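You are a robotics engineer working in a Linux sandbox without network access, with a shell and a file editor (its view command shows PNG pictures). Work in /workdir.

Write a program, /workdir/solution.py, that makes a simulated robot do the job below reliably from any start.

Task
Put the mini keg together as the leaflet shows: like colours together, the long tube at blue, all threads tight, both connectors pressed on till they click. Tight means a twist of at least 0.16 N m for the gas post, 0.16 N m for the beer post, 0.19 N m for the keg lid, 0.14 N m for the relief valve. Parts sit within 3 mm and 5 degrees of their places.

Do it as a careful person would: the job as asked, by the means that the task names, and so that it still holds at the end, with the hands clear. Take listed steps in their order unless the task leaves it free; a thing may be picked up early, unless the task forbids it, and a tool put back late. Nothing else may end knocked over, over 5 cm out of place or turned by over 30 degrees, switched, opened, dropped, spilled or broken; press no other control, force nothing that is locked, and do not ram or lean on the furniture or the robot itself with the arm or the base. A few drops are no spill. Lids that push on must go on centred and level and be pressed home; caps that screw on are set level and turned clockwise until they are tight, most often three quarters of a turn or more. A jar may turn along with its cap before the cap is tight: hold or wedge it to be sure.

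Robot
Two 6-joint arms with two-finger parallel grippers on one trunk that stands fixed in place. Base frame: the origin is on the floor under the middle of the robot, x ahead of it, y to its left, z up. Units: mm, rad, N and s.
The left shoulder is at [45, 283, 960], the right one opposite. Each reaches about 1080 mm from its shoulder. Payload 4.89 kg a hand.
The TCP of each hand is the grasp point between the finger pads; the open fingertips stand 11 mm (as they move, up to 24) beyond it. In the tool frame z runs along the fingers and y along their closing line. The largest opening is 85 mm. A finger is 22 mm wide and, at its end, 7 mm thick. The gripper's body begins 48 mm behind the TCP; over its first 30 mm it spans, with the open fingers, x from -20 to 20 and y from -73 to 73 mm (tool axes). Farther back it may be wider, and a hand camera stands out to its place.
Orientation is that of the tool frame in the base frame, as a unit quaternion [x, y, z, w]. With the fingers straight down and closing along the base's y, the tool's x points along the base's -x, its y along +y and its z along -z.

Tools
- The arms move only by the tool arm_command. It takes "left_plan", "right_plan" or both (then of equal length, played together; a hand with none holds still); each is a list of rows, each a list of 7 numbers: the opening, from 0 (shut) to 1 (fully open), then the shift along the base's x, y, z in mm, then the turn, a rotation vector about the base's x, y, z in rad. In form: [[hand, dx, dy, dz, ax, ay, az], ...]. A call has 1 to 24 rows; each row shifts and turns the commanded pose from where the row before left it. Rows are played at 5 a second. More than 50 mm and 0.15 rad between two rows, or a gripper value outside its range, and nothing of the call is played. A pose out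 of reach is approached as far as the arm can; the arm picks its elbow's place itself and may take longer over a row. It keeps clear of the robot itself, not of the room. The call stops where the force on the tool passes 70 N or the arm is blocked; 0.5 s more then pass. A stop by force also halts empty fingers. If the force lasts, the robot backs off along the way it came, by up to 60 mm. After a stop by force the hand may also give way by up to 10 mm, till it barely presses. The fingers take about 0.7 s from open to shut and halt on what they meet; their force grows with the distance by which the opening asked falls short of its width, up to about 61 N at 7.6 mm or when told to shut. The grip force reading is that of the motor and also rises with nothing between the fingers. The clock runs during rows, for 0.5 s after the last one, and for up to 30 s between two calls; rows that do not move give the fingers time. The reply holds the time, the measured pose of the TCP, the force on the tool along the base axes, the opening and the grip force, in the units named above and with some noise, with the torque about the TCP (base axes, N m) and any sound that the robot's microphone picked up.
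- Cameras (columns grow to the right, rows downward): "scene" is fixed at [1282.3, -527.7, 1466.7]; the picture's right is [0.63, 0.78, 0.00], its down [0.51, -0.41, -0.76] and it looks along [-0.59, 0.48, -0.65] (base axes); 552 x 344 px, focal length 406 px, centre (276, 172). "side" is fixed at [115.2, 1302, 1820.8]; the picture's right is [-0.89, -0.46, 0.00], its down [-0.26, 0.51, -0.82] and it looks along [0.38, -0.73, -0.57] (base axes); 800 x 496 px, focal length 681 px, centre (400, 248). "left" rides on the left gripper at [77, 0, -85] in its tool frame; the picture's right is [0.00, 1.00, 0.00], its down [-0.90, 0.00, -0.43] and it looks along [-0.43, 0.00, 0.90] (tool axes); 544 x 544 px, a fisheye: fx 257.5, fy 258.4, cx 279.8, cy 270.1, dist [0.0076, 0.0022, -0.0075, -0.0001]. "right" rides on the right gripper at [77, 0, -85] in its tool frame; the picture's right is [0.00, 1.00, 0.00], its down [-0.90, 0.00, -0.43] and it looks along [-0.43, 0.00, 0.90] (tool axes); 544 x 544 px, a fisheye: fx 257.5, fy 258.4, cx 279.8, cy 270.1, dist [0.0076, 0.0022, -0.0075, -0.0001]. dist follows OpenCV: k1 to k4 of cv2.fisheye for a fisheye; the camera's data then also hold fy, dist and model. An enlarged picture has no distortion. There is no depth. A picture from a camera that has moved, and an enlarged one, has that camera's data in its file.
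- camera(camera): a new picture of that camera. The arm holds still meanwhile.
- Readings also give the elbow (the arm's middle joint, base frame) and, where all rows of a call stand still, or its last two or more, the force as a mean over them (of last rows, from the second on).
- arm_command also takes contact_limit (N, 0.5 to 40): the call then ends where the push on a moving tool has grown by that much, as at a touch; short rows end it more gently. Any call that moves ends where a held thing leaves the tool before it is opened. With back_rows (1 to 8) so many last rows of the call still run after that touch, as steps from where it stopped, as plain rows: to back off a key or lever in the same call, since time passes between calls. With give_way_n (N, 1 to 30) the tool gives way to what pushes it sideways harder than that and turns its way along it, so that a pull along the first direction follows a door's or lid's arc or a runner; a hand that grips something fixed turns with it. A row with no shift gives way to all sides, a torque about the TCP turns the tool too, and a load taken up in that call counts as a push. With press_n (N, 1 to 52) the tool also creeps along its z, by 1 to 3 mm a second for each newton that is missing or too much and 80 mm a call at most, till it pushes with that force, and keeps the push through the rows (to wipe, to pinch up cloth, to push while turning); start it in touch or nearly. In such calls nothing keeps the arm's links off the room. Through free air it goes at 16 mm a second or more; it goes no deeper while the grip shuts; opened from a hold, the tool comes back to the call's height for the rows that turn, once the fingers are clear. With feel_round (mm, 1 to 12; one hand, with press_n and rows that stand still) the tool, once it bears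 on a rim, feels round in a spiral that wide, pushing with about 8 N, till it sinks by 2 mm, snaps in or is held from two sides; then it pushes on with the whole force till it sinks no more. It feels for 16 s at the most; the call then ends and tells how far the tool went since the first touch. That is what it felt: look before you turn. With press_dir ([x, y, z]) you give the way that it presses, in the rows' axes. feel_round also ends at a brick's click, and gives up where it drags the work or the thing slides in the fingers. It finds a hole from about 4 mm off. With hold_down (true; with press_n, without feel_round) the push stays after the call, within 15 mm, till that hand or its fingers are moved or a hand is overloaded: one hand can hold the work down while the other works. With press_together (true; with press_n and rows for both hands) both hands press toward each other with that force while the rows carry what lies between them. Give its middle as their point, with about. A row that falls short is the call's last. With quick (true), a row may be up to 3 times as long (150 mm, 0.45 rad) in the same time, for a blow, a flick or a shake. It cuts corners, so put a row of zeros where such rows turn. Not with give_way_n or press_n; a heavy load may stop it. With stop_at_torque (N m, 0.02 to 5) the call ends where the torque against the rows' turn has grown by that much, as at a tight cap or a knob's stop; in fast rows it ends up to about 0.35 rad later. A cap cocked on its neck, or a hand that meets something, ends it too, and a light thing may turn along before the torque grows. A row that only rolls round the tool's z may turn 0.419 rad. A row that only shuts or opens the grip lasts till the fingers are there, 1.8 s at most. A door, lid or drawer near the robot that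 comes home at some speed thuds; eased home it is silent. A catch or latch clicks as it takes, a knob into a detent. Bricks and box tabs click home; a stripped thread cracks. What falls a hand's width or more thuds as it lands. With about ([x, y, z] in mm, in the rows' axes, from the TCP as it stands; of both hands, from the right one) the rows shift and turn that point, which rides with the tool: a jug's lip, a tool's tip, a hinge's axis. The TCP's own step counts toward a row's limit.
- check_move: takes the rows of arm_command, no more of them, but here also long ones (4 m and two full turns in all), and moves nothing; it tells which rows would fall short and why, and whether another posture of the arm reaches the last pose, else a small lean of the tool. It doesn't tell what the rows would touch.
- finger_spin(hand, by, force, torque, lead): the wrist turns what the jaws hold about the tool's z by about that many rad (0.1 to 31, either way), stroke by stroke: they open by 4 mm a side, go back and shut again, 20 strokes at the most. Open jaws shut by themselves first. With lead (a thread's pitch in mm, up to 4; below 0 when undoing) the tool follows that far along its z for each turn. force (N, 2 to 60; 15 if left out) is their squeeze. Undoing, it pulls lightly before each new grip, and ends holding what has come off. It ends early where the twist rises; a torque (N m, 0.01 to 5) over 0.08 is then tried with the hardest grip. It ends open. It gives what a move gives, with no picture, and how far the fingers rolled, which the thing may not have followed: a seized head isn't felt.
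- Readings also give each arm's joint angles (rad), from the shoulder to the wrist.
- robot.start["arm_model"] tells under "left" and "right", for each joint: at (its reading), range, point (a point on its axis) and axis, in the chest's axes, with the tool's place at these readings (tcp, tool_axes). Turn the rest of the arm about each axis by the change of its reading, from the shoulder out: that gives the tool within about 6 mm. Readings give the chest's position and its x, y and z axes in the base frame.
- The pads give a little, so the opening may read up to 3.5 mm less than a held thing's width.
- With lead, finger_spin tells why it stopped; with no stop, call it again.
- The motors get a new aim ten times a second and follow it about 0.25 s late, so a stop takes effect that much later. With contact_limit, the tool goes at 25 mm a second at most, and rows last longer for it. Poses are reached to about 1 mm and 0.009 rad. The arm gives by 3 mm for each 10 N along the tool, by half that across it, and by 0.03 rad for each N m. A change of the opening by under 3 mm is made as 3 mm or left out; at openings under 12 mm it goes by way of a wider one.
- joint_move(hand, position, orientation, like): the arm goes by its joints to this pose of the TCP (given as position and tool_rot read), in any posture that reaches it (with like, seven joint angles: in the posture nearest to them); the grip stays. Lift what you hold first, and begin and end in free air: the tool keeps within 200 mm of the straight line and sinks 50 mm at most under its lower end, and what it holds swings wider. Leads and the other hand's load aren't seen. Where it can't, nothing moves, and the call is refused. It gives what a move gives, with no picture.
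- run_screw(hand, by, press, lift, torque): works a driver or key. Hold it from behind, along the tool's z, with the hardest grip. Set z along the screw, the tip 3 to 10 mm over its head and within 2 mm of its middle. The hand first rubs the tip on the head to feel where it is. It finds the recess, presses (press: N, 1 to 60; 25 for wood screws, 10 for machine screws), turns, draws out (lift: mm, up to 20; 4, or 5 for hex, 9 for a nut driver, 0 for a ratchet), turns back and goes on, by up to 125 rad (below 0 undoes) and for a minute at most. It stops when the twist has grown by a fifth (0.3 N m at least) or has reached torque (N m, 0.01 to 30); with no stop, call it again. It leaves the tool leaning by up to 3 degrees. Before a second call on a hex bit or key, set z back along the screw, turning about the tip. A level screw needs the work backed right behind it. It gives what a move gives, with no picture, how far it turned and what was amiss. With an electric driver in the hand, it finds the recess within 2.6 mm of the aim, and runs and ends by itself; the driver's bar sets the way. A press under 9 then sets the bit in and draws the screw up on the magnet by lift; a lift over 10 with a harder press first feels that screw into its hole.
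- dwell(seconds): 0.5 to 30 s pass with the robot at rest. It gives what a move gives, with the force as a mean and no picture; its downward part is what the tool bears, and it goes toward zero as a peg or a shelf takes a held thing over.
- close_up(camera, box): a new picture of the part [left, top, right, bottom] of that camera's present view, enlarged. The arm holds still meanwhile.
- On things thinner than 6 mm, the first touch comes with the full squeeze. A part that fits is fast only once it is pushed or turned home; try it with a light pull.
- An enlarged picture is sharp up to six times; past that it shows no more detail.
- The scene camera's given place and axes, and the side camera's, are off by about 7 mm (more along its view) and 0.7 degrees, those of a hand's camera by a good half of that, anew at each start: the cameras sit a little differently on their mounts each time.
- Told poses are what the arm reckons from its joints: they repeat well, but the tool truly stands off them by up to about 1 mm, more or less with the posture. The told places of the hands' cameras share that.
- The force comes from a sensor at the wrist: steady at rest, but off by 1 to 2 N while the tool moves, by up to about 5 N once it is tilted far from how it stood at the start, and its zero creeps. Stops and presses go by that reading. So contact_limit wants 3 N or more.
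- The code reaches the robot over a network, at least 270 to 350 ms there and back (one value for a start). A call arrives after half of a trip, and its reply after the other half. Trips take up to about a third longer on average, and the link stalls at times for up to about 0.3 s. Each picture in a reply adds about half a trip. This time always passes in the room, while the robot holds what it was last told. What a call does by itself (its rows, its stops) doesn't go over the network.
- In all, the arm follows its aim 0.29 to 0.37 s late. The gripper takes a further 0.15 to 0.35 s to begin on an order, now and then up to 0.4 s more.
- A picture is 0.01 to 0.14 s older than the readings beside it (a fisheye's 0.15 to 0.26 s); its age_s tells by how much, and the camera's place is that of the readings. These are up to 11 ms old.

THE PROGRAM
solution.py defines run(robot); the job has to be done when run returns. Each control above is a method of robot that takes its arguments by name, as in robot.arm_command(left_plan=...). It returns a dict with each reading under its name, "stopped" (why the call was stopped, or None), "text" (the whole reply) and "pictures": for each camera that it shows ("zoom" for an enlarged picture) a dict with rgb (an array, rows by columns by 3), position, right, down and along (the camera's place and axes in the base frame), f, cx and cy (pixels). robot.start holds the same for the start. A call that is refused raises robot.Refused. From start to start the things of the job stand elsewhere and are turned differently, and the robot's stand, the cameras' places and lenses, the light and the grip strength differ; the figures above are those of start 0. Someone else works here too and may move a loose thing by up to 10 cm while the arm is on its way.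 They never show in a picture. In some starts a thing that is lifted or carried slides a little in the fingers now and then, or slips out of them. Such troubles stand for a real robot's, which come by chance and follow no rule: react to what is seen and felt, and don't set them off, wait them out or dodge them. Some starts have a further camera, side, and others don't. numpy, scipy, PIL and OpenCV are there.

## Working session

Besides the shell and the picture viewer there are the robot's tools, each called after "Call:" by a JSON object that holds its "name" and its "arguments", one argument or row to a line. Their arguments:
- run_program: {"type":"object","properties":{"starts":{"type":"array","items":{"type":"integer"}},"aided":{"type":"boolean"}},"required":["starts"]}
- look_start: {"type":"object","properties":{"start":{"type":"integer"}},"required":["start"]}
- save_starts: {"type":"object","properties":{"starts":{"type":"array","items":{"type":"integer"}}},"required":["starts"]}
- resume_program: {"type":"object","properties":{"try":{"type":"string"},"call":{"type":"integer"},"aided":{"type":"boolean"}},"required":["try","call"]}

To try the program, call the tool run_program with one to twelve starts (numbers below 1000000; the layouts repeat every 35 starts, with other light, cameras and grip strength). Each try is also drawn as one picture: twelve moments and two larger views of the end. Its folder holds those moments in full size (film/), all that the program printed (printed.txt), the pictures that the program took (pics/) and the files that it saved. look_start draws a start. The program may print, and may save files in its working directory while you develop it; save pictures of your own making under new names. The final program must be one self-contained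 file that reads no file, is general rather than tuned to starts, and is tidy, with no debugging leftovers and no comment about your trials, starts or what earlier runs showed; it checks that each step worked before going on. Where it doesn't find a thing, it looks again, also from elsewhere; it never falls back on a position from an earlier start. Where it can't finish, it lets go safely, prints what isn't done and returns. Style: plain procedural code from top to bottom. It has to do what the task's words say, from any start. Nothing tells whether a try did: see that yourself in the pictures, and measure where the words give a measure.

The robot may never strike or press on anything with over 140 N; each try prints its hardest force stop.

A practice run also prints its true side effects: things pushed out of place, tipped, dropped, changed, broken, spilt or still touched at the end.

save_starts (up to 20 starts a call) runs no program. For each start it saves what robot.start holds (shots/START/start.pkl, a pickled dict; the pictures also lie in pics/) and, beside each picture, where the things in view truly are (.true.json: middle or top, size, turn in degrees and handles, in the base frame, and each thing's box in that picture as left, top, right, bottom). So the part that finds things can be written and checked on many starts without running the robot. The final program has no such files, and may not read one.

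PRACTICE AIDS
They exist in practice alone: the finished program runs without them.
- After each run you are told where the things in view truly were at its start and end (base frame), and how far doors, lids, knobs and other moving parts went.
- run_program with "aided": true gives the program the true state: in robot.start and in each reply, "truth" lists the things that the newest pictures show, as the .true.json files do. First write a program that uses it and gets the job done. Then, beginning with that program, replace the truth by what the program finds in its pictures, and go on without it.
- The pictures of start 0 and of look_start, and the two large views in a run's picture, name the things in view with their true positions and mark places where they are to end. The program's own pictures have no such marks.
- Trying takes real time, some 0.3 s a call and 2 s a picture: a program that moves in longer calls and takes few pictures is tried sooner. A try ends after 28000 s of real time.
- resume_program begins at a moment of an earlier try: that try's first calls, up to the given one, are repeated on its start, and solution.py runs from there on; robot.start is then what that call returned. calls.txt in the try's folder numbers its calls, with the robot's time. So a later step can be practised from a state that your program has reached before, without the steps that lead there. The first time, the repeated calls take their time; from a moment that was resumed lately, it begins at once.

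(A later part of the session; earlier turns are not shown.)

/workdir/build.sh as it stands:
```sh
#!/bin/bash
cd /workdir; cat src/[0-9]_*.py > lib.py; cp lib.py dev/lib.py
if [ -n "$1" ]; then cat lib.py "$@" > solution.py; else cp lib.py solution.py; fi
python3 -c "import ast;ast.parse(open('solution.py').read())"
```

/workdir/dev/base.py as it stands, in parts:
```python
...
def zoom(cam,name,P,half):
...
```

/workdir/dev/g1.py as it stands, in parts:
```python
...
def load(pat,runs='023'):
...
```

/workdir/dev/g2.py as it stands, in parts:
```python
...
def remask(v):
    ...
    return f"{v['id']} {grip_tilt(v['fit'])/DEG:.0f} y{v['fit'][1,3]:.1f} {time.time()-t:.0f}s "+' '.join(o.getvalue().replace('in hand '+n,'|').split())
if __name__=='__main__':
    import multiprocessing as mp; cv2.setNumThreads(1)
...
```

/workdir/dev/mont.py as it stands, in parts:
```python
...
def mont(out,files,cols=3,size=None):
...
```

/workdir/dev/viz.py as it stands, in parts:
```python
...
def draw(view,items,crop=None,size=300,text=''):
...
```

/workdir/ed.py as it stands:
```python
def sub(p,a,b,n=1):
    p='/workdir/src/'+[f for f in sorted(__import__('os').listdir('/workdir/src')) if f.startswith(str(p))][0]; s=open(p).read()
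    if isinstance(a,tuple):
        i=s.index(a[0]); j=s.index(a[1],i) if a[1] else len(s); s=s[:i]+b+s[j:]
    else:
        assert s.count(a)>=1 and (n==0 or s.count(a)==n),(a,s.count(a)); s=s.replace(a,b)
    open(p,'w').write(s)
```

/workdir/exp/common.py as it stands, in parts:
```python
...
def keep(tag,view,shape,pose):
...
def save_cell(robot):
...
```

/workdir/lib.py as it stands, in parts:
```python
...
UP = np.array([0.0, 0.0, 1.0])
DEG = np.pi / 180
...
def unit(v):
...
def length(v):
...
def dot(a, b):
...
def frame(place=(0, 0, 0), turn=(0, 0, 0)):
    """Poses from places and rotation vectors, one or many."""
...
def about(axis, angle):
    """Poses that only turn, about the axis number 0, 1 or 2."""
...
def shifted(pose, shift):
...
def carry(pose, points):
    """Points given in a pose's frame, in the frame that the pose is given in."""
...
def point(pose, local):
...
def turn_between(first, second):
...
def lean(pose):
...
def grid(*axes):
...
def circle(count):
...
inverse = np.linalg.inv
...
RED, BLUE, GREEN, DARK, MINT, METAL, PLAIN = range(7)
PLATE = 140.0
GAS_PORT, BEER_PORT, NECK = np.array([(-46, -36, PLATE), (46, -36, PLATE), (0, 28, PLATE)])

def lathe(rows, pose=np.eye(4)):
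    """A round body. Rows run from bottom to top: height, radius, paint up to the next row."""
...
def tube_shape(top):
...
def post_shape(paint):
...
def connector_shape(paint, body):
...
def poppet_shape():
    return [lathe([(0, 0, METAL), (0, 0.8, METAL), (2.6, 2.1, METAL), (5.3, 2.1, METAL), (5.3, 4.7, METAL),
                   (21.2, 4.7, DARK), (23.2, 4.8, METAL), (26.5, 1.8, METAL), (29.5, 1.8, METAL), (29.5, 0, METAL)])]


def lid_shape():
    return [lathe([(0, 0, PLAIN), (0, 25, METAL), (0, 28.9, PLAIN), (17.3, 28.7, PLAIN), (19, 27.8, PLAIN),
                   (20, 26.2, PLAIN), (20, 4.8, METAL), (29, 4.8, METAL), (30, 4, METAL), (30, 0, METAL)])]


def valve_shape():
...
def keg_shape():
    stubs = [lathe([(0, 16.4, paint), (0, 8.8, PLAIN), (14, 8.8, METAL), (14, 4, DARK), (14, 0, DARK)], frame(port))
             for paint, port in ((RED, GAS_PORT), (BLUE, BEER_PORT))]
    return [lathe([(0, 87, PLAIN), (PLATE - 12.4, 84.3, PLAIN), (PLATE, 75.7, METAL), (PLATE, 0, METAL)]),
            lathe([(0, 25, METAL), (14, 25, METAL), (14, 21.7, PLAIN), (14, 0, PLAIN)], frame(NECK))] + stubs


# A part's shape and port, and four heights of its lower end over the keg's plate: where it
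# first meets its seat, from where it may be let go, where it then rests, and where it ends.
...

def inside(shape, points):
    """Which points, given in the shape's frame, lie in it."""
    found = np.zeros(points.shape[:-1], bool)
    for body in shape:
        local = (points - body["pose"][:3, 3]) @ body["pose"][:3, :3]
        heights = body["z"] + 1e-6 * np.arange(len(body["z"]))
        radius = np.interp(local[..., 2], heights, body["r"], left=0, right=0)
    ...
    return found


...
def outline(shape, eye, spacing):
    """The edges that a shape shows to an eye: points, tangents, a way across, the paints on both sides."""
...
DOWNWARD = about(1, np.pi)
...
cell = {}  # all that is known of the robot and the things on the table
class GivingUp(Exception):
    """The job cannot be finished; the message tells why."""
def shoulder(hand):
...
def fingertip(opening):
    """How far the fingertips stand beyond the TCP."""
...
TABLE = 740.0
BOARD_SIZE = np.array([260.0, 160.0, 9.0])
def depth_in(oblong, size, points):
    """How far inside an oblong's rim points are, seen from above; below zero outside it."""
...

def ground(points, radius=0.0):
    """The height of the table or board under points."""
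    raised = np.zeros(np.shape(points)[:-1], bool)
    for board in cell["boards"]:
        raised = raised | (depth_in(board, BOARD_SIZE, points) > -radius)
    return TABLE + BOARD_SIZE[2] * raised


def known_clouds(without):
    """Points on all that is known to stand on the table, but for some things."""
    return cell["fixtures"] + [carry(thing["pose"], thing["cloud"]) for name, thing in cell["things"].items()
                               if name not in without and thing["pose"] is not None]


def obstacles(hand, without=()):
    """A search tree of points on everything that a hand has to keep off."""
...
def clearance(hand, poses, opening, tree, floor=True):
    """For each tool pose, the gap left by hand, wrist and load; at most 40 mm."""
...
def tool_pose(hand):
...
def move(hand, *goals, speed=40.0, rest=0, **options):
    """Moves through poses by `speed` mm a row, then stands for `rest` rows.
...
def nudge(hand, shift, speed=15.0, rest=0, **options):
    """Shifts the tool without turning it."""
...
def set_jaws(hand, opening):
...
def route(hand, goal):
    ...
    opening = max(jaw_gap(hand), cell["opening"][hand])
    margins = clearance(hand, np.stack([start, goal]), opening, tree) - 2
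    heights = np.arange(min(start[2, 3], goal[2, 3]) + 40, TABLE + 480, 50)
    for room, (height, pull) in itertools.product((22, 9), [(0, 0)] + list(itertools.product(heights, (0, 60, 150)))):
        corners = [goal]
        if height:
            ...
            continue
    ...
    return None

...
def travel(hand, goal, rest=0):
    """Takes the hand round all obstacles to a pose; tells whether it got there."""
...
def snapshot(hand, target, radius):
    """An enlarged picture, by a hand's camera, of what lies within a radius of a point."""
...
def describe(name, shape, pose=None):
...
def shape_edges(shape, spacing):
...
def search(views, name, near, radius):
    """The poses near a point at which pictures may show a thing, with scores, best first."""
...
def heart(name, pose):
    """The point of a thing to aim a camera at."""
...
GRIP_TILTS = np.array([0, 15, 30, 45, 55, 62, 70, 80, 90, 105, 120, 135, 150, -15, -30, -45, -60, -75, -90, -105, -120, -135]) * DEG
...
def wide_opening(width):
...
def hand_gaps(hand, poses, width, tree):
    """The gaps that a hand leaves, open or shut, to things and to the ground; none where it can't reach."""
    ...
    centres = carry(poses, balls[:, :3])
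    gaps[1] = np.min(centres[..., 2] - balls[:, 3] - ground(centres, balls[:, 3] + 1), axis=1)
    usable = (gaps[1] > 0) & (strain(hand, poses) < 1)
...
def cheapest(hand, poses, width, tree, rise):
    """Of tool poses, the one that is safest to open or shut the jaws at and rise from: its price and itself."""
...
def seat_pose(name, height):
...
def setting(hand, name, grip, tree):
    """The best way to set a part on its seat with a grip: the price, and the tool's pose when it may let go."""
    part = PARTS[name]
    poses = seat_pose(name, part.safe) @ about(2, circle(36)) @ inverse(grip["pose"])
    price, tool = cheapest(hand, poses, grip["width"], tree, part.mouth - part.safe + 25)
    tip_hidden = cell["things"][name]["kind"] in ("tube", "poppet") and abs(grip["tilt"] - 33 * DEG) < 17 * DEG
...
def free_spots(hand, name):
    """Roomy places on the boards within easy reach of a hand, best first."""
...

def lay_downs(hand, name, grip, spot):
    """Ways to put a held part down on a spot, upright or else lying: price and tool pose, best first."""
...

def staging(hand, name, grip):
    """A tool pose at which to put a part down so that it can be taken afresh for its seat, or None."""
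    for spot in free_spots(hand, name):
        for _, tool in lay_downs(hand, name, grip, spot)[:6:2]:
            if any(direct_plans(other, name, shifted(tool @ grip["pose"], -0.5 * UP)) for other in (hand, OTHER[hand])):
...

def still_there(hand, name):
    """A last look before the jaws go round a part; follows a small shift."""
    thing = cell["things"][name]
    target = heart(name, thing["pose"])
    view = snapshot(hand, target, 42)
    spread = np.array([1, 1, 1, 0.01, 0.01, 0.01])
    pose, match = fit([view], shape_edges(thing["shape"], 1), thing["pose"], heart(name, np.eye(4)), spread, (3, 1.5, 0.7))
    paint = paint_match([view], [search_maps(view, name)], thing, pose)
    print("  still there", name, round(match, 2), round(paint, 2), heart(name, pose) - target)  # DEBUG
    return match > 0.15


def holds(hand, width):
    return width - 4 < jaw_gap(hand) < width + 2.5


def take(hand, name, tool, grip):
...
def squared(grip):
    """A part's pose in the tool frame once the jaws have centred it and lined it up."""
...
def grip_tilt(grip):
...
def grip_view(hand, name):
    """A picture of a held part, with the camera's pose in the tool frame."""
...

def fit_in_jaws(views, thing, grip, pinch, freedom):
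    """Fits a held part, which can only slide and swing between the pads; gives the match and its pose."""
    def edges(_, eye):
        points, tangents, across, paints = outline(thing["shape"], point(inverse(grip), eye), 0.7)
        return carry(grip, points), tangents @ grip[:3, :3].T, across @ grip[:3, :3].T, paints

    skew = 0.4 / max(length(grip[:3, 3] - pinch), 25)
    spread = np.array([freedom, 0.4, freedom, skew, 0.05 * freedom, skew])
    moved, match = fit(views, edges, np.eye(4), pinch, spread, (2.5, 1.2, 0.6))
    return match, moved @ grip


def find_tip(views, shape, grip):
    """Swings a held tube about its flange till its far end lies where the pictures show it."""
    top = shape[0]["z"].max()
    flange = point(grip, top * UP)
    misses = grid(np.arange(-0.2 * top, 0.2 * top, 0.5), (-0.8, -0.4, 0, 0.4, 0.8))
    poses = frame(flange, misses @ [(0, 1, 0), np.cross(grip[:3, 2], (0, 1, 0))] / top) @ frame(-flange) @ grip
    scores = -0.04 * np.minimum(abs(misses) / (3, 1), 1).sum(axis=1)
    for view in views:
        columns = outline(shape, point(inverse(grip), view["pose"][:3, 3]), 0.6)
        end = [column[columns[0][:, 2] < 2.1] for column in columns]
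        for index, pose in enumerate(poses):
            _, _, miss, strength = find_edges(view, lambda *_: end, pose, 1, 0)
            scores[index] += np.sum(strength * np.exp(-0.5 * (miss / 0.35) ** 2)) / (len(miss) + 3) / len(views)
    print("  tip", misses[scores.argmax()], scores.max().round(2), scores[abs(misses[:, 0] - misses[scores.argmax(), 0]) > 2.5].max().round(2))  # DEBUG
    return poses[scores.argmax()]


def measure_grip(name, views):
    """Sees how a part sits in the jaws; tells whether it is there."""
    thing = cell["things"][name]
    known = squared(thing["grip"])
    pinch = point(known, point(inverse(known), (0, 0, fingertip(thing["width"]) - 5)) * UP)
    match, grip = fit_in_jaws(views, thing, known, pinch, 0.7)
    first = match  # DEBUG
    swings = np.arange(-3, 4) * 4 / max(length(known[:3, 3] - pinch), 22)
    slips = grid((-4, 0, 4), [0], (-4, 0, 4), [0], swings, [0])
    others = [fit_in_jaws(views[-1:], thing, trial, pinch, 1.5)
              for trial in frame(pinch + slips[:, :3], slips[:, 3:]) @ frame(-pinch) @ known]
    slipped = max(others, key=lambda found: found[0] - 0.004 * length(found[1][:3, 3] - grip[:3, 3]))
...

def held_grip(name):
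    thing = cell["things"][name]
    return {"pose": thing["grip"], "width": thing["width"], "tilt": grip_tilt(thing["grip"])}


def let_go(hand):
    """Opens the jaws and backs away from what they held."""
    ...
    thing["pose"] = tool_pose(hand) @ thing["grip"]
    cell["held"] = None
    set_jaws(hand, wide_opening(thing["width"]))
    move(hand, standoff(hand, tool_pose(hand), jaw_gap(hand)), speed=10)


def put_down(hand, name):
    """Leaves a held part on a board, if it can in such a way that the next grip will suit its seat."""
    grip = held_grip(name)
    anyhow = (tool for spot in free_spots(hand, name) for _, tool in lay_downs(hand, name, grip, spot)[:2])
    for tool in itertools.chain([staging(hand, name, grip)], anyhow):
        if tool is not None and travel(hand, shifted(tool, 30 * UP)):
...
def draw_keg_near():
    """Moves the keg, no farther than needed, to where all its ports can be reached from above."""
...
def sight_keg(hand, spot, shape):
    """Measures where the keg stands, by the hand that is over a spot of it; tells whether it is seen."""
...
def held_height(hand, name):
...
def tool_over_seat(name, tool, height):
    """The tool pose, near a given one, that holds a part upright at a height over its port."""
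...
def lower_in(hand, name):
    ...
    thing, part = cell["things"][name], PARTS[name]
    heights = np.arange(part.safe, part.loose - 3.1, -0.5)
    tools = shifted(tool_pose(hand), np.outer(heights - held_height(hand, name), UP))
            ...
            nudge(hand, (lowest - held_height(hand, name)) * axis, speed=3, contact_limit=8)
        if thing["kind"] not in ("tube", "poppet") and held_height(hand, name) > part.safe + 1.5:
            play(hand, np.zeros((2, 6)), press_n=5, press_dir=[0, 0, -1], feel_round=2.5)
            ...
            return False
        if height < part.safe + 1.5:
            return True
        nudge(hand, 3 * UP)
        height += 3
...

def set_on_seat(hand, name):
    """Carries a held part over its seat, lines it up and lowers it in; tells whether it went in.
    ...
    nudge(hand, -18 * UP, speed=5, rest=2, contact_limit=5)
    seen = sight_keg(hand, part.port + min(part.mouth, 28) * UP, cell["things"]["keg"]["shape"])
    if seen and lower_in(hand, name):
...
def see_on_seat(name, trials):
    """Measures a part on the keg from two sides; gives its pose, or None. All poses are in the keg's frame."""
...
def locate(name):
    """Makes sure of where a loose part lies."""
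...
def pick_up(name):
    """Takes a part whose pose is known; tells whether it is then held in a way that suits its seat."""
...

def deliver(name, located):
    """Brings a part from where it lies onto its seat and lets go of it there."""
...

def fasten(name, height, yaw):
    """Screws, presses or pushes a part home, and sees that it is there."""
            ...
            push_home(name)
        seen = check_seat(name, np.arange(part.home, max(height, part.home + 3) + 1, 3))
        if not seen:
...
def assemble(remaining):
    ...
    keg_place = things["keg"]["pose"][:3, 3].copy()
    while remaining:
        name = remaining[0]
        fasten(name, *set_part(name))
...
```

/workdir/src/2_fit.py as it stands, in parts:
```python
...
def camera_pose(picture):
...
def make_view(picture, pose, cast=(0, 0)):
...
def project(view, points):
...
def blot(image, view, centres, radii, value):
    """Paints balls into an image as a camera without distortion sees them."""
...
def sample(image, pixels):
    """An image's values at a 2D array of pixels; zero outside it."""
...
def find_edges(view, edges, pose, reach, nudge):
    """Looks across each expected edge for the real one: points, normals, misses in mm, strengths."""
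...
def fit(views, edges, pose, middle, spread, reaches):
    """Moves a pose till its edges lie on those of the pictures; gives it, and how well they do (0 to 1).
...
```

View /workdir/pics/m.png

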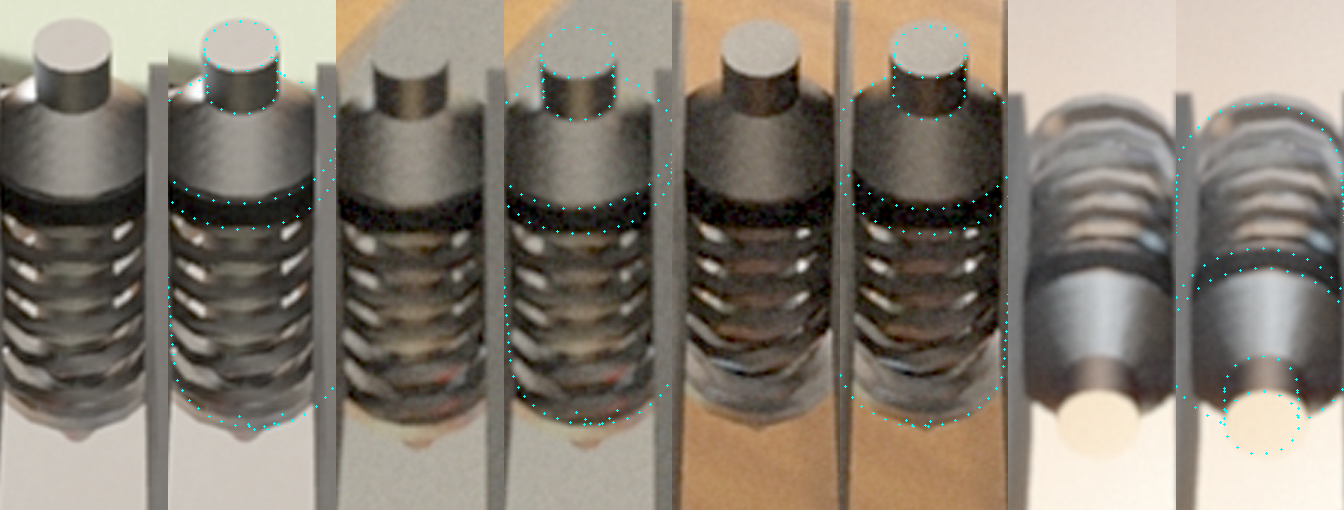

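```bash
cd /workdir/dev && cat > g4.py <<'E'
from g2 import *
import multiprocessing as mp
cv2.setNumThreads(1)
def shape(d): return [lathe([(0,0,METAL),(0,d[0],METAL),(d[1],d[2],METAL),(d[3],d[2],METAL),(d[3],d[4],METAL),(d[5],d[4],DARK),(d[6],d[7],METAL),(d[8],d[9],METAL),(d[10],d[9],METAL),(d[10],0,METAL)])]
V=[]
for v in load('poppet'):
    t=grip_tilt(v['fit'])
    if 30*DEG<t<48*DEG: continue
    remask(v); t0=GRIP_TILTS[abs(GRIP_TILTS-t-(2*DEG if t>1 else 0)).argmin()]
    p=point(v['fit'],(0,0,20)); v['g']=frame(p,(0,t-t0,0))@frame(-p)@v['fit']; assert abs(grip_tilt(v['g'])-t0)<.01; v['t0']=t0; V.append(v)
def f(a):
    d,sw=a; s=shape(d); r=[fit([v],E(s,.7),v['g'],np.array([0,0,18.]),np.array([.7,.7,.7,sw,sw,.001]),(1.2,.6)) for v in V]
    return np.mean([x[1] for x in r]),[(grip_tilt(x[0])-v['t0'])/DEG for x,v in zip(r,V)]
if __name__=='__main__':
    d=np.array([.8,2.6,2.1,5.3,4.7,21.2,23.2,4.8,26.5,1.8,29.5]); P=mp.Pool(2); T=np.array([v['t0'] for v in V])
    def rep(d):
        m,e=f((d,.035)); e=np.array(e); print(d,round(m,3),{int(round(t/DEG)):(e[T==t].mean().round(1).item(),e[T==t].std().round(1).item()) for t in np.unique(T)})
    rep(d); best=f((d,.002))[0]
    for step in (.4,.2,.1):
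        for i in (6,5,8,10,3,7,4,9,0):
            for _ in range(3):
                c=[d+s*step*np.eye(11)[i] for s in(-1,1)]; r=[x[0] for x in P.map(f,[(x,.002) for x in c])]
                if max(r)>best+1e-4: best=max(r); d=c[int(np.argmax(r))]
                else: break
        rep(d)
E
export OMP_NUM_THREADS=1 OPENBLAS_NUM_THREADS=1; time python3 g4.py
```

```text
[ 0.8  2.6  2.1  5.3  4.7 21.2 23.2  4.8 26.5  1.8 29.5] 0.34 {-105: (0.2, 0.0), -90: (-1.4, 0.5), 0: (1.9, 0.7), 15: (1.2, 0.1), 45: (-0.7, 0.0), 55: (-1.9, 0.7), 70: (-1.5, 0.0), 80: (-1.9, 0.8), 90: (0.6, 0.0)}
[ 0.4  2.6  2.1  5.7  4.7 21.2 23.2  4.8 26.1  1.8 29.1] 0.345 {-105: (1.2, 0.0), -90: (-0.0, 0.5), 0: (1.1, 0.7), 15: (0.8, 0.1), 45: (-0.4, 0.0), 55: (-1.5, 0.9), 70: (-0.9, 0.4), 80: (-1.2, 1.0), 90: (1.5, 0.0)}
[ 0.6  2.6  2.1  5.7  4.7 21.2 23.2  4.8 26.1  2.  29.1] 0.354 {-105: (1.2, 0.0), -90: (0.0, 0.5), 0: (0.6, 0.9), 15: (0.5, 0.3), 45: (0.2, 0.0), 55: (-1.0, 1.0), 70: (-0.1, 0.1), 80: (-1.0, 0.9), 90: (1.3, 0.0)}
[ 0.6  2.6  2.1  5.5  4.7 21.1 23.   4.8 26.1  2.  29.1] 0.36 {-105: (1.2, 0.0), -90: (0.1, 0.5), 0: (0.8, 0.7), 15: (0.6, 0.2), 45: (0.2, 0.0), 55: (-1.0, 1.0), 70: (-0.5, 0.2), 80: (-0.8, 0.9), 90: (1.8, 0.0)}
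real	0m20.828s
user	0m35.715s
sys	0m0.487s
```

```bash
cd /workdir && grep "still there" runs/02[123]_start*/log.txt | sed -E 's#runs/##; s#_start# #; s#/log.txt: *still there##' | tr -s ' ' | python3 -c "
import sys,re
R=[]
for l in sys.stdin:
    m=re.search(r'[a-z] (\d\.\d+) (\d\.\d+)',l); R.append((float(m[1]),float(m[2]),l.strip()))
for r in sorted(R)[:14]: print(r[2])
print(len(R)); [print(r[2]) for r in sorted(R,key=lambda r:r[1])[:8]]
"; grep -h "in hand" runs/023_start*/log.txt | tr -s ' ' | sed -E 's/ in hand ([a-z ]+) ([0-9.]+) ([0-9.]+).*/\3 \1/' | sort -n | head -5; grep -E "lowered (long|short)" runs/023_start7/log.txt | tr -s ' '
```

```text
023 9 beer poppet 0.13 0.14 [-0.37 -0.89 -0.89]
023 9 beer poppet 0.14 0.19 [-0.9 -0.5 -0.82]
023 9 beer poppet 0.15 0.2 [-0.5 -0.57 -0.64]
023 9 gas connector 0.21 0.79 [-0.51 -0.2 -0.01]
023 10 gas connector 0.22 0.57 [-0.07 0.04 -0.01]
023 4 gas connector 0.23 0.77 [ 0.48 -0.88 -1.09]
023 3 beer connector 0.25 0.65 [ 0.05 -0.22 -0.21]
023 4 beer poppet 0.26 0.5 [ 0.23 -0.48 0.03]
023 6 gas connector 0.26 0.68 [-0.1 0.38 -1.55]
023 1 beer connector 0.26 0.76 [ 1.37 0.48 -0.11]
023 8 gas connector 0.26 0.79 [ 0.67 0.65 -0.3 ]
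023 0 gas connector 0.27 0.65 [ 0.53 0.65 -0.36]
023 3 gas connector 0.27 0.75 [-0.05 1.28 -0.74]
023 10 beer connector 0.27 0.76 [ 0.72 1.18 -1.81]
145
023 9 beer poppet 0.13 0.14 [-0.37 -0.89 -0.89]
023 9 beer poppet 0.14 0.19 [-0.9 -0.5 -0.82]
023 9 beer poppet 0.15 0.2 [-0.5 -0.57 -0.64]
023 3 short tube 0.36 0.36 [0.41 0.59 0.06]
023 6 short tube 0.39 0.37 [-0.85 -0.52 -0.62]
023 6 gas post 0.41 0.44 [ 0.4 0.32 -0.13]
021 0 long tube 0.42 0.46 [ 0.33 -0.55 -1.04]
023 1 beer post 0.35 0.46 [ 0.26 0.89 -0.45]
0.19 short tube
0.2 gas post
0.22 beer connector
0.23 beer connector
0.23 gas connector
 lowered short tube True -2.0 [ 0.05 0.12 13.28] 0.3
 lowered short tube True -2.0 [ 1.25 -0.08 13.28] 0.3
 lowered short tube True -2.0 [ 0.45 1.02 13.18] 0.3
 lowered short tube True -2.0 [-0.55 1.42 13.48] 0.3
 lowered short tube True -2.0 [-1.65 0.02 13.28] 0.3
 lowered short tube False -2.0 [-0.95 -1.78 -1.92] 0.3
 lowered long tube False -95.5 [-0.01 0.35 -0.62] 0.3
 lowered long tube False -95.5 [ 0.99 -0.28 -0.54] 0.2
 lowered long tube False -95.5 [ 0.48 0.76 -0.57] 0.5
 lowered long tube False -95.5 [-0.62 1.43 -0.55] 0.6
 lowered long tube False -95.5 [-1.45 -0.89 -0.63] 0.3
 lowered long tube False -95.5 [-0.25 -0.79 -0.83] 0.3
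 lowered long tube False -95.5 [ 0.53 -1.17 -0.93] 0.6
 lowered long tube False -95.5 [-0.25 0.38 -0.52] 0.2
 lowered long tube False -95.5 [ 1.8 0.98 -0.64] 0.2
 lowered long tube False -95.5 [ 1.4 1.28 -0.74] 0.2
 lowered long tube False -95.5 [-0.75 1.73 -0.63] 0.2
 lowered long tube False -95.5 [-1.6 -0.54 -0.69] 0.3
 lowered long tube False -95.5 [-0.71 -0.94 -0.75] 0.2
 lowered long tube False -95.5 [ 0.86 -1.18 -0.85] 0.2
 lowered long tube False -94.5 [ -0.19 -0.45 -95.95] 0.2
```

```bash
cd /workdir && cat > /tmp/e.py <<'E'
import sys; sys.path.insert(0,'/workdir')
from ed import sub
sub(1,('    return [lathe([(0, 0, METAL), (0, 0.8, METAL)','\n\n\ndef lid_shape'),
'''    return [lathe([(0, 0, METAL), (0, 0.6, METAL), (2.6, 2.1, METAL), (5.5, 2.1, METAL), (5.5, 4.7, METAL),
                   (21.1, 4.7, DARK), (23, 4.8, METAL), (26.1, 2, METAL), (29.1, 2, METAL), (29.1, 0, METAL)])]''')
sub(1,("# A part's shape and port, and four","\n\n\ndef inside"),
'''# A part's shape and port, and heights of its lower end over the keg's plate: where it first meets its seat,
# under which it may be let go, to which the hand must be able to take it, where it then rests, and where it ends.
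Part = collections.namedtuple("Part", "shape port mouth safe deep loose home")
PARTS = {
    "short tube": Part(tube_shape(43), GAS_PORT, 14, 2.5, 1, -26, -26),
    "long tube": Part(tube_shape(141), BEER_PORT, 14, -89.5, -91, -124, -124),
    "gas poppet": Part(poppet_shape(), GAS_PORT, 17, 13.5, 10.7, 11.5, 11.5),
    "beer poppet": Part(poppet_shape(), BEER_PORT, 17, 13.5, 10.7, 11.5, 11.5),
    "gas post": Part(post_shape(RED), GAS_PORT, 41.5, 10, 8.5, 6.5, 2),
    "beer post": Part(post_shape(BLUE), BEER_PORT, 41.5, 10, 8.5, 6.5, 2),
    "lid": Part(lid_shape(), NECK, 14, 10.5, 9, 6.7, 1),
    "valve": Part(valve_shape(), NECK, 31, 28.5, 27, 25.7, 21),
    "gas connector": Part(connector_shape(RED, METAL), GAS_PORT, 45, 41, 39.5, 36.5, 24),
    "beer connector": Part(connector_shape(BLUE, DARK), BEER_PORT, 45, 41, 39.5, 36.5, 24),
}''')
# ground with plate
sub(3,('def ground(points','\n\n\ndef known_clouds'),
'''def ground(points, radius=0.0):
    """The height of the table or board under points."""
    raised = np.zeros(np.shape(points)[:-1], bool)
    for board in cell["boards"]:
        raised = raised | (depth_in(board, BOARD_SIZE, points) > -radius)
    return TABLE + BOARD_SIZE[2] * raised


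def support(points, radius=0.0):
    """The height of what a part would rest on: the ground or the keg's plate."""
    over_keg = length((points - cell["things"]["keg"]["pose"][:3, 3])[..., :2]) < PLATE_RADIUS
    return np.where(over_keg, TABLE + PLATE, ground(points, radius))''')
sub(1,'PLATE = 140.0\n','PLATE, PLATE_RADIUS = 140.0, 75.7\n')
sub(1,'(PLATE, 75.7, METAL)','(PLATE, PLATE_RADIUS, METAL)')
sub(3,'''    margins = clearance(hand, np.stack([start, goal]), opening, tree) - 2
''','''    margins = clearance(hand, np.stack([start, goal]), opening, tree) - 2
    if margins[1] < -1.7:
        return None
''')
sub(5,'balls[:, 3] - ground(centres, balls[:, 3] + 1)','balls[:, 3] - support(centres, balls[:, 3] + 1)')
sub(5,'''seat_pose(name, part.safe) @ about(2, circle(36))''','seat_pose(name, part.deep) @ about(2, circle(36))')
sub(5,'part.mouth - part.safe + 25','part.mouth - part.deep + 25')
sub(5,('def lay_downs','\n\n\ndef staging'),
'''def lay_downs(hand, name, grip, spot, ease=0.0):
    """Ways to put a held part down on a spot, upright or else lying: price and tool pose, best first.

    With ease, the tool leans by so much less than it should, and the part topples the rest of the way.
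    """
    thing = cell["things"][name]
    tree = obstacles(hand, [name])
    stands = thing["kind"] not in ("tube", "poppet") and abs(grip["tilt"]) < 72 * DEG
    tool_lean = grip["tilt"] if stands else grip["tilt"] - np.copysign(np.pi / 2, grip["tilt"])
    tools = about(2, circle(24)) @ DOWNWARD @ about(1, tool_lean - np.clip(tool_lean, -ease, ease))
    clouds = carry(tools @ grip["pose"], thing["cloud"])
    tools = frame(spot - np.column_stack([clouds[..., :2].mean(axis=1), clouds[..., 2].min(axis=1) - 0.5])) @ tools
    if ease:
        tools = shifted(tools, max(1.5 - hand_gaps(hand, tools, grip["width"], tree)[1].min(), 0) * UP)
    outward = unit((spot - shoulder(hand)) * (1, 1, 0))
    found = [(cheapest(hand, tool[None], grip["width"], tree, 50)[0] + (not stands) * 2
              + dot((tool @ grip["pose"])[:3, 2], outward), tool) for tool in tools]
    return sorted((option for option in found if option[0] < np.inf), key=lambda option: option[0])''')
sub(6,'''    anyhow = (tool for spot in free_spots(hand, name) for _, tool in lay_downs(hand, name, grip, spot)[:2])
''','''    anyhow = (tool for ease in np.arange(0, 91, 15) * DEG for spot in free_spots(hand, name)
              for _, tool in lay_downs(hand, name, grip, spot, ease)[:2])
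''')
sub(6,('def still_there','\n\n\ndef holds'),
'''def still_there(hand, name):
    """A last look before the jaws go round a part; one that is mostly hidden counts as there."""
    thing = cell["things"][name]
    target = heart(name, thing["pose"])
    view = snapshot(hand, target, 42)
    others = np.concatenate(known_clouds([name])[1:])
    blot(view["free"], view, others[length(others - view["pose"][:3, 3]) < length(target - view["pose"][:3, 3])], 1.5, 0)
    shown = sample(view["free"], project(view, carry(thing["pose"], thing["cloud"]))[None]).mean()
    spread = np.array([1, 1, 1, 0.01, 0.01, 0.01])
    pose, match = fit([view], shape_edges(thing["shape"], 1), thing["pose"], heart(name, np.eye(4)), spread, (3, 1.5, 0.7))
    print("  still there", name, round(match, 2), round(shown, 2), heart(name, pose) - target)  # DEBUG
    match < 0.2 and keep("there " + name, view, thing["shape"], pose)  # DEBUG
    return match > 0.15 or shown < 0.2''')
sub(6,('def fit_in_jaws','\n\n\ndef held_grip'),
'''def fit_in_jaws(views, thing, grip, pinch, freedom):
    """Fits a held part, which can only slide and swing between the pads; gives the match and its pose.

    One camera hardly tells distance, so the part is moved little along the line of sight.
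    """
    way = pinch - views[0]["pose"][:3, 3]
    sight = frame(pinch) @ about(1, np.arctan2(way[0], way[2]))
    local = inverse(sight) @ grip

    def edges(_, eye):
        points, tangents, across, paints = outline(thing["shape"], point(inverse(local), eye), 0.7)
        return carry(local, points), tangents @ local[:3, :3].T, across @ local[:3, :3].T, paints

    skew = 0.4 / max(length(grip[:3, 3] - pinch), 25)
    spread = np.array([freedom, 0.4, 0.3 * freedom, skew, 0.05 * freedom, skew])
    moved, match = fit(views, edges, sight, np.zeros(3), spread, (2.5, 1.2, 0.6))
    return match, moved @ local


def find_tip(views, shape, grip):
    """Swings a held tube about its flange till its far end lies where the pictures show it, if they do."""
    top = shape[0]["z"].max()
    flange = point(grip, top * UP)
    misses = grid(np.arange(-(top // 5), top // 5, 0.5), (-0.8, -0.4, 0, 0.4, 0.8))
    poses = frame(flange, misses @ [(0, 1, 0), np.cross(grip[:3, 2], (0, 1, 0))] / top) @ frame(-flange) @ grip
    scores = -0.04 * np.minimum(abs(misses) / (3, 1), 1).sum(axis=1)
    for view in views:
        columns = outline(shape, point(inverse(grip), view["pose"][:3, 3]), 0.6)
        end = [column[columns[0][:, 2] < 2.1] for column in columns]
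        for index, pose in enumerate(poses):
            _, _, miss, strength = find_edges(view, lambda *_: end, pose, 1, 0)
            scores[index] += np.sum(strength * np.exp(-0.5 * (miss / 0.35) ** 2)) / (len(miss) + 3) / len(views)
    print("  tip", misses[scores.argmax()], scores.max().round(2), scores[abs(misses[:, 0] - misses[scores.argmax(), 0]) > 2.5].max().round(2))  # DEBUG
    return poses[scores.argmax()] if scores.max() > 0.2 else grip


def measure_grip(name, views):
    """Sees how a part sits in the jaws, also after a slide or a swing; tells whether it is there."""
    thing = cell["things"][name]
    known = squared(thing["grip"])
    pinch = point(known, point(inverse(known), (0, 0, fingertip(thing["width"]) - 5)) * UP)
    match, grip = fit_in_jaws(views, thing, known, pinch, 0.7)
    first = match  # DEBUG
    slips = grid((-4, 0, 4), [0], (-4, 0, 4), [0], np.arange(-3, 4) * 0.035 if name == "long tube" else [0], [0])
    others = [fit_in_jaws(views[-1:], thing, trial, pinch, 1.5)
              for trial in frame(pinch + slips[:, :3], slips[:, 3:]) @ frame(-pinch) @ known]
    slipped = max(others, key=lambda found: found[0] - 0.004 * length(found[1][:3, 3] - grip[:3, 3]))
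    slipped = fit_in_jaws(views, thing, slipped[1], pinch, 0.7)
    if slipped[0] > (1.2 if name == "long tube" else 1.35) * match:
        match, grip = slipped
        print("  SLIPPED")  # DEBUG
    if thing["kind"] == "tube":
        grip = find_tip(views, thing["shape"], grip)
    print("  in hand", name, round(first, 2), round(slipped[0], 2), grip[:3, 3] - known[:3, 3], turn_between(known, grip) / DEG, (turn_between(known, slipped[1])[1] / DEG).round(1))  # DEBUG
    [keep("grip " + name, dict(view, known=known), thing["shape"], grip) for view in views]  # DEBUG
    if match > 0.12:
        thing["grip"] = grip
    held_truth(name)  # DEBUG
    return match > 0.12''')
sub(7,'heights = np.arange(part.safe, part.loose - 3.1, -0.5)','heights = np.arange(part.deep, part.loose - 3.1, -0.5)')
sub(7,'held_height(hand, name) > part.safe + 1.5:','held_height(hand, name) > part.safe:')
sub(7,'''        if height < part.safe + 1.5:
            return True
''','''        if height < part.safe or (thing["kind"] == "tube" and height < entered):
            return height < part.safe
''')
sub(7,('def set_on_seat','    seen = sight_keg(hand, part.port + min'),
'''def line_up(hand, name):
    """Carries a held part over its seat and sets it upright there; tells whether that worked.

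    The grip is measured on both sides of the seat, so that no edge behind the part is taken for one of its own.
    """
    thing, hover = cell["things"][name], PARTS[name].mouth + 25
    for _ in range(3):
        price, tool = setting(hand, name, held_grip(name), obstacles(hand))
        print("  setting", round(price, 1), grip_tilt(thing["grip"]) / DEG)  # DEBUG
        if price == np.inf:
            return False
        planned, views = tool_over_seat(name, tool, hover), []
        aside = np.copysign(22, dot(tool[:3, 1], tool_pose(hand)[:3, 3] - tool[:3, 3])) * tool[:3, 1]
        for shift in (aside, -aside):
            if travel(hand, shifted(planned, shift), rest=2) and holds(hand, thing["width"]):
                views.append(grip_view(hand, name))
        if not views or not holds(hand, thing["width"]) or not measure_grip(name, views):
            return False
        upright = tool_over_seat(name, tool, hover)
        if length(turn_between(planned, upright)) < 3 * DEG and abs(upright[2, 3] - planned[2, 3]) < 2:
            return not move(hand, upright, speed=10)
    return False


def set_on_seat(hand, name):
    """Lines a held part up with its seat and lowers it in; tells whether it went in."""
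    part = PARTS[name]
    if not line_up(hand, name):
        return False
    nudge(hand, -18 * UP, speed=5, rest=2, contact_limit=5)
''')
sub(9,('def deliver','def fasten'),
'''def deliver(name):
    """One attempt to bring a part from where it lies onto its seat; tells whether it was let go there."""
    thing = cell["things"][name]
    print(name, cell["robot"].n, cell["reading"]["time_s"])  # DEBUG
    if not thing.pop("askew", False):
        locate(name)
    tries = 2 * pick_up(name)
    if not cell["held"]:
        return False
    hand = cell["holder"]
    for _ in range(tries):
        if holds(hand, thing["width"]) and set_on_seat(hand, name):
            let_go(hand)
            return True
        print("  SET FAILED")  # DEBUG
    if holds(hand, thing["width"]):
        put_down(hand, name)
    if cell["held"]:
        print("  DROPPED")  # DEBUG
        thing["lost at"] = np.append(heart(name, tool_pose(hand) @ thing["grip"])[:2], TABLE)
        cell["held"] = None
    return False


def check_seat(name, lowest):
    """Looks for a part on its seat, down to some height; gives its height, its offset, its lean and its yaw, or None."""
    last = inverse(seat_pose(name, 0)) @ cell["things"][name]["pose"]
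    heights = np.arange(lowest, max(last[2, 3], lowest + 3) + 1, 3)
    pose = see_on_seat(name, frame(PARTS[name].port + np.outer(heights, UP), turn_between(np.eye(4), last)[2] * UP))
    if pose is None:
        return None
    return pose[2, 3] - PLATE, length((heart(name, pose) - PARTS[name].port)[:2]), lean(pose), turn_between(np.eye(4), pose)[2]


def rests_squarely(name):
    """Gives the height and the yaw of a part that rests squarely on its seat; else None, noting how it is."""
    thing, part = cell["things"][name], PARTS[name]
    seen = check_seat(name, part.loose)
    if seen and seen[0] < part.safe and seen[1] < 3.5 and seen[2] < 9 * DEG:
        return seen[0], seen[3]
    print("  NOT SEATED", name)  # DEBUG
    thing.update({"askew": True} if seen else {"pose": None, "lost at": seat_pose(name, -PLATE)[:3, 3]})
    return None


def note_fitted(remaining):
    """Makes all parts that no longer remain to be fitted a piece of the keg's shape."""
    things, shape = cell["things"], keg_shape()
    for name, part in PARTS.items():
        if name not in remaining:
            shape += [dict(body, pose=shifted(body["pose"], part.port + part.home * UP)) for body in part.shape]
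            things[name]["pose"] = None
    things["keg"] = describe("keg", shape, things["keg"]["pose"])


def poppet_stands(name, remaining):
    """Sees that a poppet has not fallen off its tube meanwhile; if it has, it is to be fitted anew."""
    remaining.insert(0, name)
    note_fitted(remaining)
    cell["things"][name]["pose"] = seat_pose(name, PARTS[name].home)
    if rests_squarely(name):
        remaining.remove(name)
        note_fitted(remaining)
    return name not in remaining


''')
sub(9,'seen = check_seat(name, np.arange(part.home, max(height, part.home + 3) + 1, 3))','seen = check_seat(name, part.home)')
sub(9,('    while remaining:\n','    for _ in range(3):\n        way_back'),
'''    attempts = collections.Counter()
    while remaining:
        name = remaining[0]
        attempts[name] += 1
        if attempts[name] > 12:
            raise GivingUp(f"the {name} could not be set on its seat")
        if "askew" not in things[name]:
            draw_keg_near()
            if name.endswith("post") and not poppet_stands(name.replace("post", "poppet"), remaining):
                continue
        resting = deliver(name) and rests_squarely(name)
        if resting:
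            fasten(name, *resting)
            remaining.remove(name)
            note_fitted(remaining)
            print("DONE", name)  # DEBUG
            save_cell(cell["robot"])  # DEBUG
''')
sub(6,'''    cell["held"] = None
    set_jaws(hand, wide_opening(thing["width"]))
''','''    cell["held"] = None
    if thing["kind"] == "poppet":
        set_jaws(hand, thing["width"] + 3.2)
    set_jaws(hand, wide_opening(thing["width"]))
''')
E
python3 /tmp/e.py && cat >> exp/common.py <<'E'
def held_truth(n):
    t=cell['robot'].last.get('truth') if hasattr(cell.get('robot'),'last') else None
    if isinstance(t,dict): t=t.get('things')
    th=cell['things'][n]; P=tool_pose(cell['holder'])@th['grip']; c=carry(P,th['cloud']); m=point(P,(0,0,th['shape'][0]['z'].max()/2))
    for x in t or []:
        if not isinstance(x,str) and n.split()[-1] in x['name'] and length(m-x['centre'])<30: print('  HELD TRUE',x['centre']-m,'tilt',x['tilt'],round(lean(P)/DEG,1))
E
./build.sh exp/common.py; cat dev/fake.py | head -60; ls runs/023_start2/ | head -30; ls runs/023_start2/pics | tail -60 | tr '\n' ' '; tail -22 runs/023_start2/log.txt | cut -c1-160
```

```text
# smoke test: python3 dev/fake.py RUN/cellNNNN.pkl  (ideal arm, perception stubbed)
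import sys,os,pickle,copy; sys.path.insert(0,'/workdir'); os.makedirs('/tmp/fk',exist_ok=True); os.chdir('/tmp/fk')
import solution as S, numpy as np
from scipy.spatial.transform import Rotation as R
saved=pickle.load(open('/workdir/runs/'+sys.argv[1],'rb'))
class Fake:
    class Refused(Exception): pass
    def __init__(s):
        s.start=pickle.load(open('/workdir/shots/0/start.pkl','rb')); s.r={k:v for k,v in s.start.items() if k!='pictures'}; s.r.update(stopped=None,text='heard: snap'); s.t=0
    def arm_command(s,**a):
        for h in S.HANDS:
            rows=a.get(h+'_plan') or []; assert len(rows)<=24
            for r in rows:
                r=np.array(r); assert np.linalg.norm(r[1:4])<=50 and np.linalg.norm(r[4:])<=.15,r
                s.r[h+'_position']=list(s.r[h+'_position']+r[1:4]); s.r[h+'_tool_rot']=list((R.from_rotvec(r[4:])*R.from_quat(s.r[h+'_tool_rot'])).as_quat())
                w=r[0]*85; near=[x for x in (50,7.7,9.4,17,27.4,57.8,25.2,16,31,25) if abs(max(x-9,0)-w)<.01]; s.r[h+'_gripper_width']=near[0] if near else w
                s.t=(s.t+.1) if abs(r[6]+S.DEG)<1e-6 else 0 if r[1:4].any() else s.t; s.r[h+'_wrist_torque']=[0,0,s.t]
            s.r['time_s']+=len(rows)*.2+.45
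        return dict(s.r)
    def finger_spin(s,**a): return dict(s.r,stopped='it turns too hard',**{'fingers rolled':18})
    def dwell(s,**a): return dict(s.r)
    def camera(s,camera): return {'pictures':{camera:s.start['pictures'][camera]}}
    def close_up(s,camera,box):
        p=S.tool_pose(camera)@S.CAMERA_MOUNT
        return {'pictures':{'zoom':dict(rgb=np.full((64,64,3),99,np.uint8),position=p[:3,3],right=p[:3,0],down=p[:3,1],along=p[:3,2],f=99,cx=32,cy=32)}}
def find_everything():
    S.cell.update(boards=saved['boards'],fixtures=saved['fixtures'])
    for n,t in saved['things'].items(): S.cell['things'][n]['pose']=t['pose']
    return True
def find_again(n,p,*a): S.cell['things'][n]['pose']=p; return True
S.fit=lambda views,edges,pose,*a,**k:([edges(v,np.array([100.,50,200])) for v in views[:1]] and pose,.35)
S.calibrate=lambda h:True; S.find_everything=find_everything; S.find_again=find_again; S.still_there=lambda *a:True
_r=S.route
def route(h,g):
    c=_r(h,g); t=S.obstacles(h)
    if c is None: print("NO ROUTE",h,S.tool_pose(h)[:3,3],S.posture(h,S.tool_pose(h))[0],S.strain(h,S.tool_pose(h)),g[:3,3],S.posture(h,g)[0],S.strain(h,g),S.clearance(h,np.stack([S.tool_pose(h),g]),S.jaw_gap(h),t),S.jaw_gap(h))
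    return c
S.route=route
_s=S.screw_down
def see(n,tr,_o=S.see_on_seat): return _o(n,tr[:1])
S.see_on_seat=see
S.keep=S.tell=S.save_cell=lambda *a:None
np.set_printoptions(precision=2,suppress=True,linewidth=200)
if hasattr(S,'TRUTH'):
    S.TRUTH['keg']={'centre':[float(x) for x in sys.argv[2:4]] or [0,0]}; S.main(S.Spy(Fake()))
else: S.run(Fake())
print('sim time',S.cell['reading']['time_s'])
calls.log
calls.txt
cell0096.pkl
cell0138.pkl
cell0169.pkl
film
film.png
keep001.pkl
keep002.pkl
keep003.pkl
keep004.pkl
keep005.pkl
keep006.pkl
keep007.pkl
keep008.pkl
keep009.pkl
keep010.pkl
keep011.pkl
keep012.pkl
keep013.pkl
keep014.pkl
keep015.pkl
keep016.pkl
keep017.pkl
keep018.pkl
log.txt
pics
printed.txt
solution.py
276_zoom.json 276_zoom.png 278_zoom.json 278_zoom.png 280_zoom.json 280_zoom.png 282_zoom.json 282_zoom.png 285_zoom.json 285_zoom.png 287_zoom.json 287_zoom.png 289_zoom.json 289_zoom.png 291_zoom.json 291_zoom.png 293_zoom.json 293_zoom.png 295_zoom.json 295_zoom.png 297_zoom.json 297_zoom.png 300_zoom.json 300_zoom.png 302_zoom.json 302_zoom.png 304_zoom.json 304_zoom.png 306_zoom.json 306_zoom.png 308_zoom.json 308_zoom.png 311_zoom.json 311_zoom.png 313_zoom.json 313_zoom.png 316_zoom.json 316_zoom.png 318_zoom.json 318_zoom.png 320_zoom.json 320_zoom.png 322_zoom.json 322_zoom.png 324_zoom.json 324_zoom.png 326_zoom.json 326_zoom.png 328_zoom.json 328_zoom.png 330_zoom.json 330_zoom.png 332_zoom.json 332_zoom.png 335_zoom.json 335_zoom.png 337_zoom.json 337_zoom.png 339_zoom.json 339_zoom.png gas poppet 169 347.3
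  inspect gas poppet [np.float64(0.2), np.float64(0.12), np.float64(0.12)] 0.37 [658.44 329.91 753.63] -0.2
  plan left 80 9.4 1.0 True
  still there gas poppet 0.4 0.66 [-0.23  0.19 -0.17]
  gripped gas poppet 9.2 [0.4, 0.2, 0.6] [ 0.18 -0.44  0.75]
  in hand gas poppet 0.32 0.32 [0.68 0.12 1.85] [-0.08  4.19 -0.4 ]
  setting 3.9 75.31070757800362
  in hand gas poppet 0.32 0.32 [0.   0.   0.19] [-0.02  0.67 -0.08]
  keg 0.23 [ 0.43  0.15 -0.03]
  lowered gas poppet False 12.7 [-0.14 -0.09 13.45] 0.3
  on seat gas poppet 0.34 [-0.48 -0.07  0.01] 0.06 [-1.59  3.05  9.54] 8.1 -160.2
  TRUE poppet2 [-24.51 -39.65 145.  ] 90 140.0 [-2. 11.] keg [792.0, 50.0, 817.0] -171.0 call 199
  NOT SEATED
gas poppet 199 407.8
  inspect gas poppet [np.float64(0.14), np.float64(0.06), np.float64(0.05)] 0.22 [ 562.66 -138.44  744.74] -0.6
  inspect gas poppet [np.float64(0.07), np.float64(0.04), np.float64(0.03)] 0.13 [ 522.18 -105.68  749.08] 1.9
  inspect gas poppet [np.float64(0.09), np.float64(0.06), np.float64(0.05)] 0.2 [583.62 168.22 742.45] -4.0
  inspect gas poppet [np.float64(0.07), np.float64(0.07), np.float64(0.05)] 0.23 [455.79 200.79 742.45] -5.4
  inspect gas poppet [np.float64(0.15), np.float64(0.1), np.float64(0.06)] 0.32 [423.92 146.24 745.4 ] -0.8
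  inspect gas poppet [np.float64(0.21), np.float64(0.01), np.float64(0.0)] 0.37 [717.45 252.15 748.9 ] 0.4
  inspect gas poppet [np.float64(0.14), np.float64(0.06), np.float64(0.05)] 0.22 [ 545.59 -447.74  748.17] 1.1
Stopped: the gas poppet cannot be found. Not done: gas poppet, beer poppet, gas post, beer post, lid, valve, gas connector, beer connector.
```

```bash
cd /workdir && ls runs/023_start2/pics/*.png | sed -n '56,70p' | xargs -n1 basename | tr '\n' ' '; grep -n close runs/023_start2/calls.log | sed -n '55,66p' | cut -c1-90; grep -c close runs/023_start2/calls.log;  ls runs/023_start2/pics/*zoom.png | wc -l; cat runs/023_start2/pics/276_zoom.json
```

```text
168_zoom.png 169_scene.png 172_zoom.png 174_zoom.png 178_zoom.png 184_zoom.png 187_zoom.png 190_zoom.png 191_zoom.png 200_zoom.png 202_zoom.png 203_scene.png 206_zoom.png 208_zoom.png 212_zoom.png 146:146 close {camera: right box: [221 200 351 330]}
152:152 close {camera: right box: [213 253 361 401]}
154:154 close {camera: right box: [213 253 361 400]}
157:157 close {camera: right box: [238 330 328 421]}
158:158 close {camera: right box: [224 256 369 400]}
166:166 close {camera: right box: [210 164 351 305]}
168:168 close {camera: right box: [209 165 350 306]}
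172:172 close {camera: left box: [212 171 341 300]}
174:174 close {camera: left box: [211 172 340 301]}
177:177 close {camera: left box: [217 195 345 323]}
183:183 close {camera: left box: [205 231 358 385]}
186:186 close {camera: left box: [205 230 358 383]}
116
116
{"position": [859.7, 436.8, 1081.5], "right": [0.8672, -0.498, 0.0024], "down": [-0.4896, -0.8518, 0.1863], "along": [-0.0908, -0.1627, -0.9825], "f": 371.5, "cx": 279.6, "cy": 486.5, "age_s": 0.238}
```

```bash
cd /workdir && cat > dev/pl.py <<'E'
import sys; sys.path.insert(0,'/workdir/dev')
from viz import *
import json,glob
def setup(run,c):
    cell.update(pickle.load(open(f'/workdir/runs/{run}/cell{c:04d}.pkl','rb')))
    for n,p in PARTS.items(): cell['things'][n]=describe(n,p.shape,cell['things'][n]['pose'])
def pic(run,f,hand):
    j=json.load(open(f'/workdir/runs/{run}/pics/{f}_zoom.json')); j['rgb']=cv2.imread(f'/workdir/runs/{run}/pics/{f}_zoom.png')[...,::-1]
    v=make_view(j,camera_pose(j),cell['cast'][hand]); return v
if __name__=='__main__':
    run='023_start2'; setup(run,169); K=cell['things']['keg']['pose']; P=point(K,(-24.5,-39.6,145)); ims=[]
    for f in sorted(glob.glob(f'/workdir/runs/{run}/pics/*zoom.png')):
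        n=f[-12:-9]
        if int(n)<200: continue
        v=pic(run,n,'left'); u=project(v,P)
        if (u>10).all() and (u<530).all(): ims.append(draw(v,[],None,330,n))
    mont('/workdir/pics/m.png',ims[:8],4)
E
rm -f pics/m.png; python3 dev/pl.py
```

```text
(no output)
```

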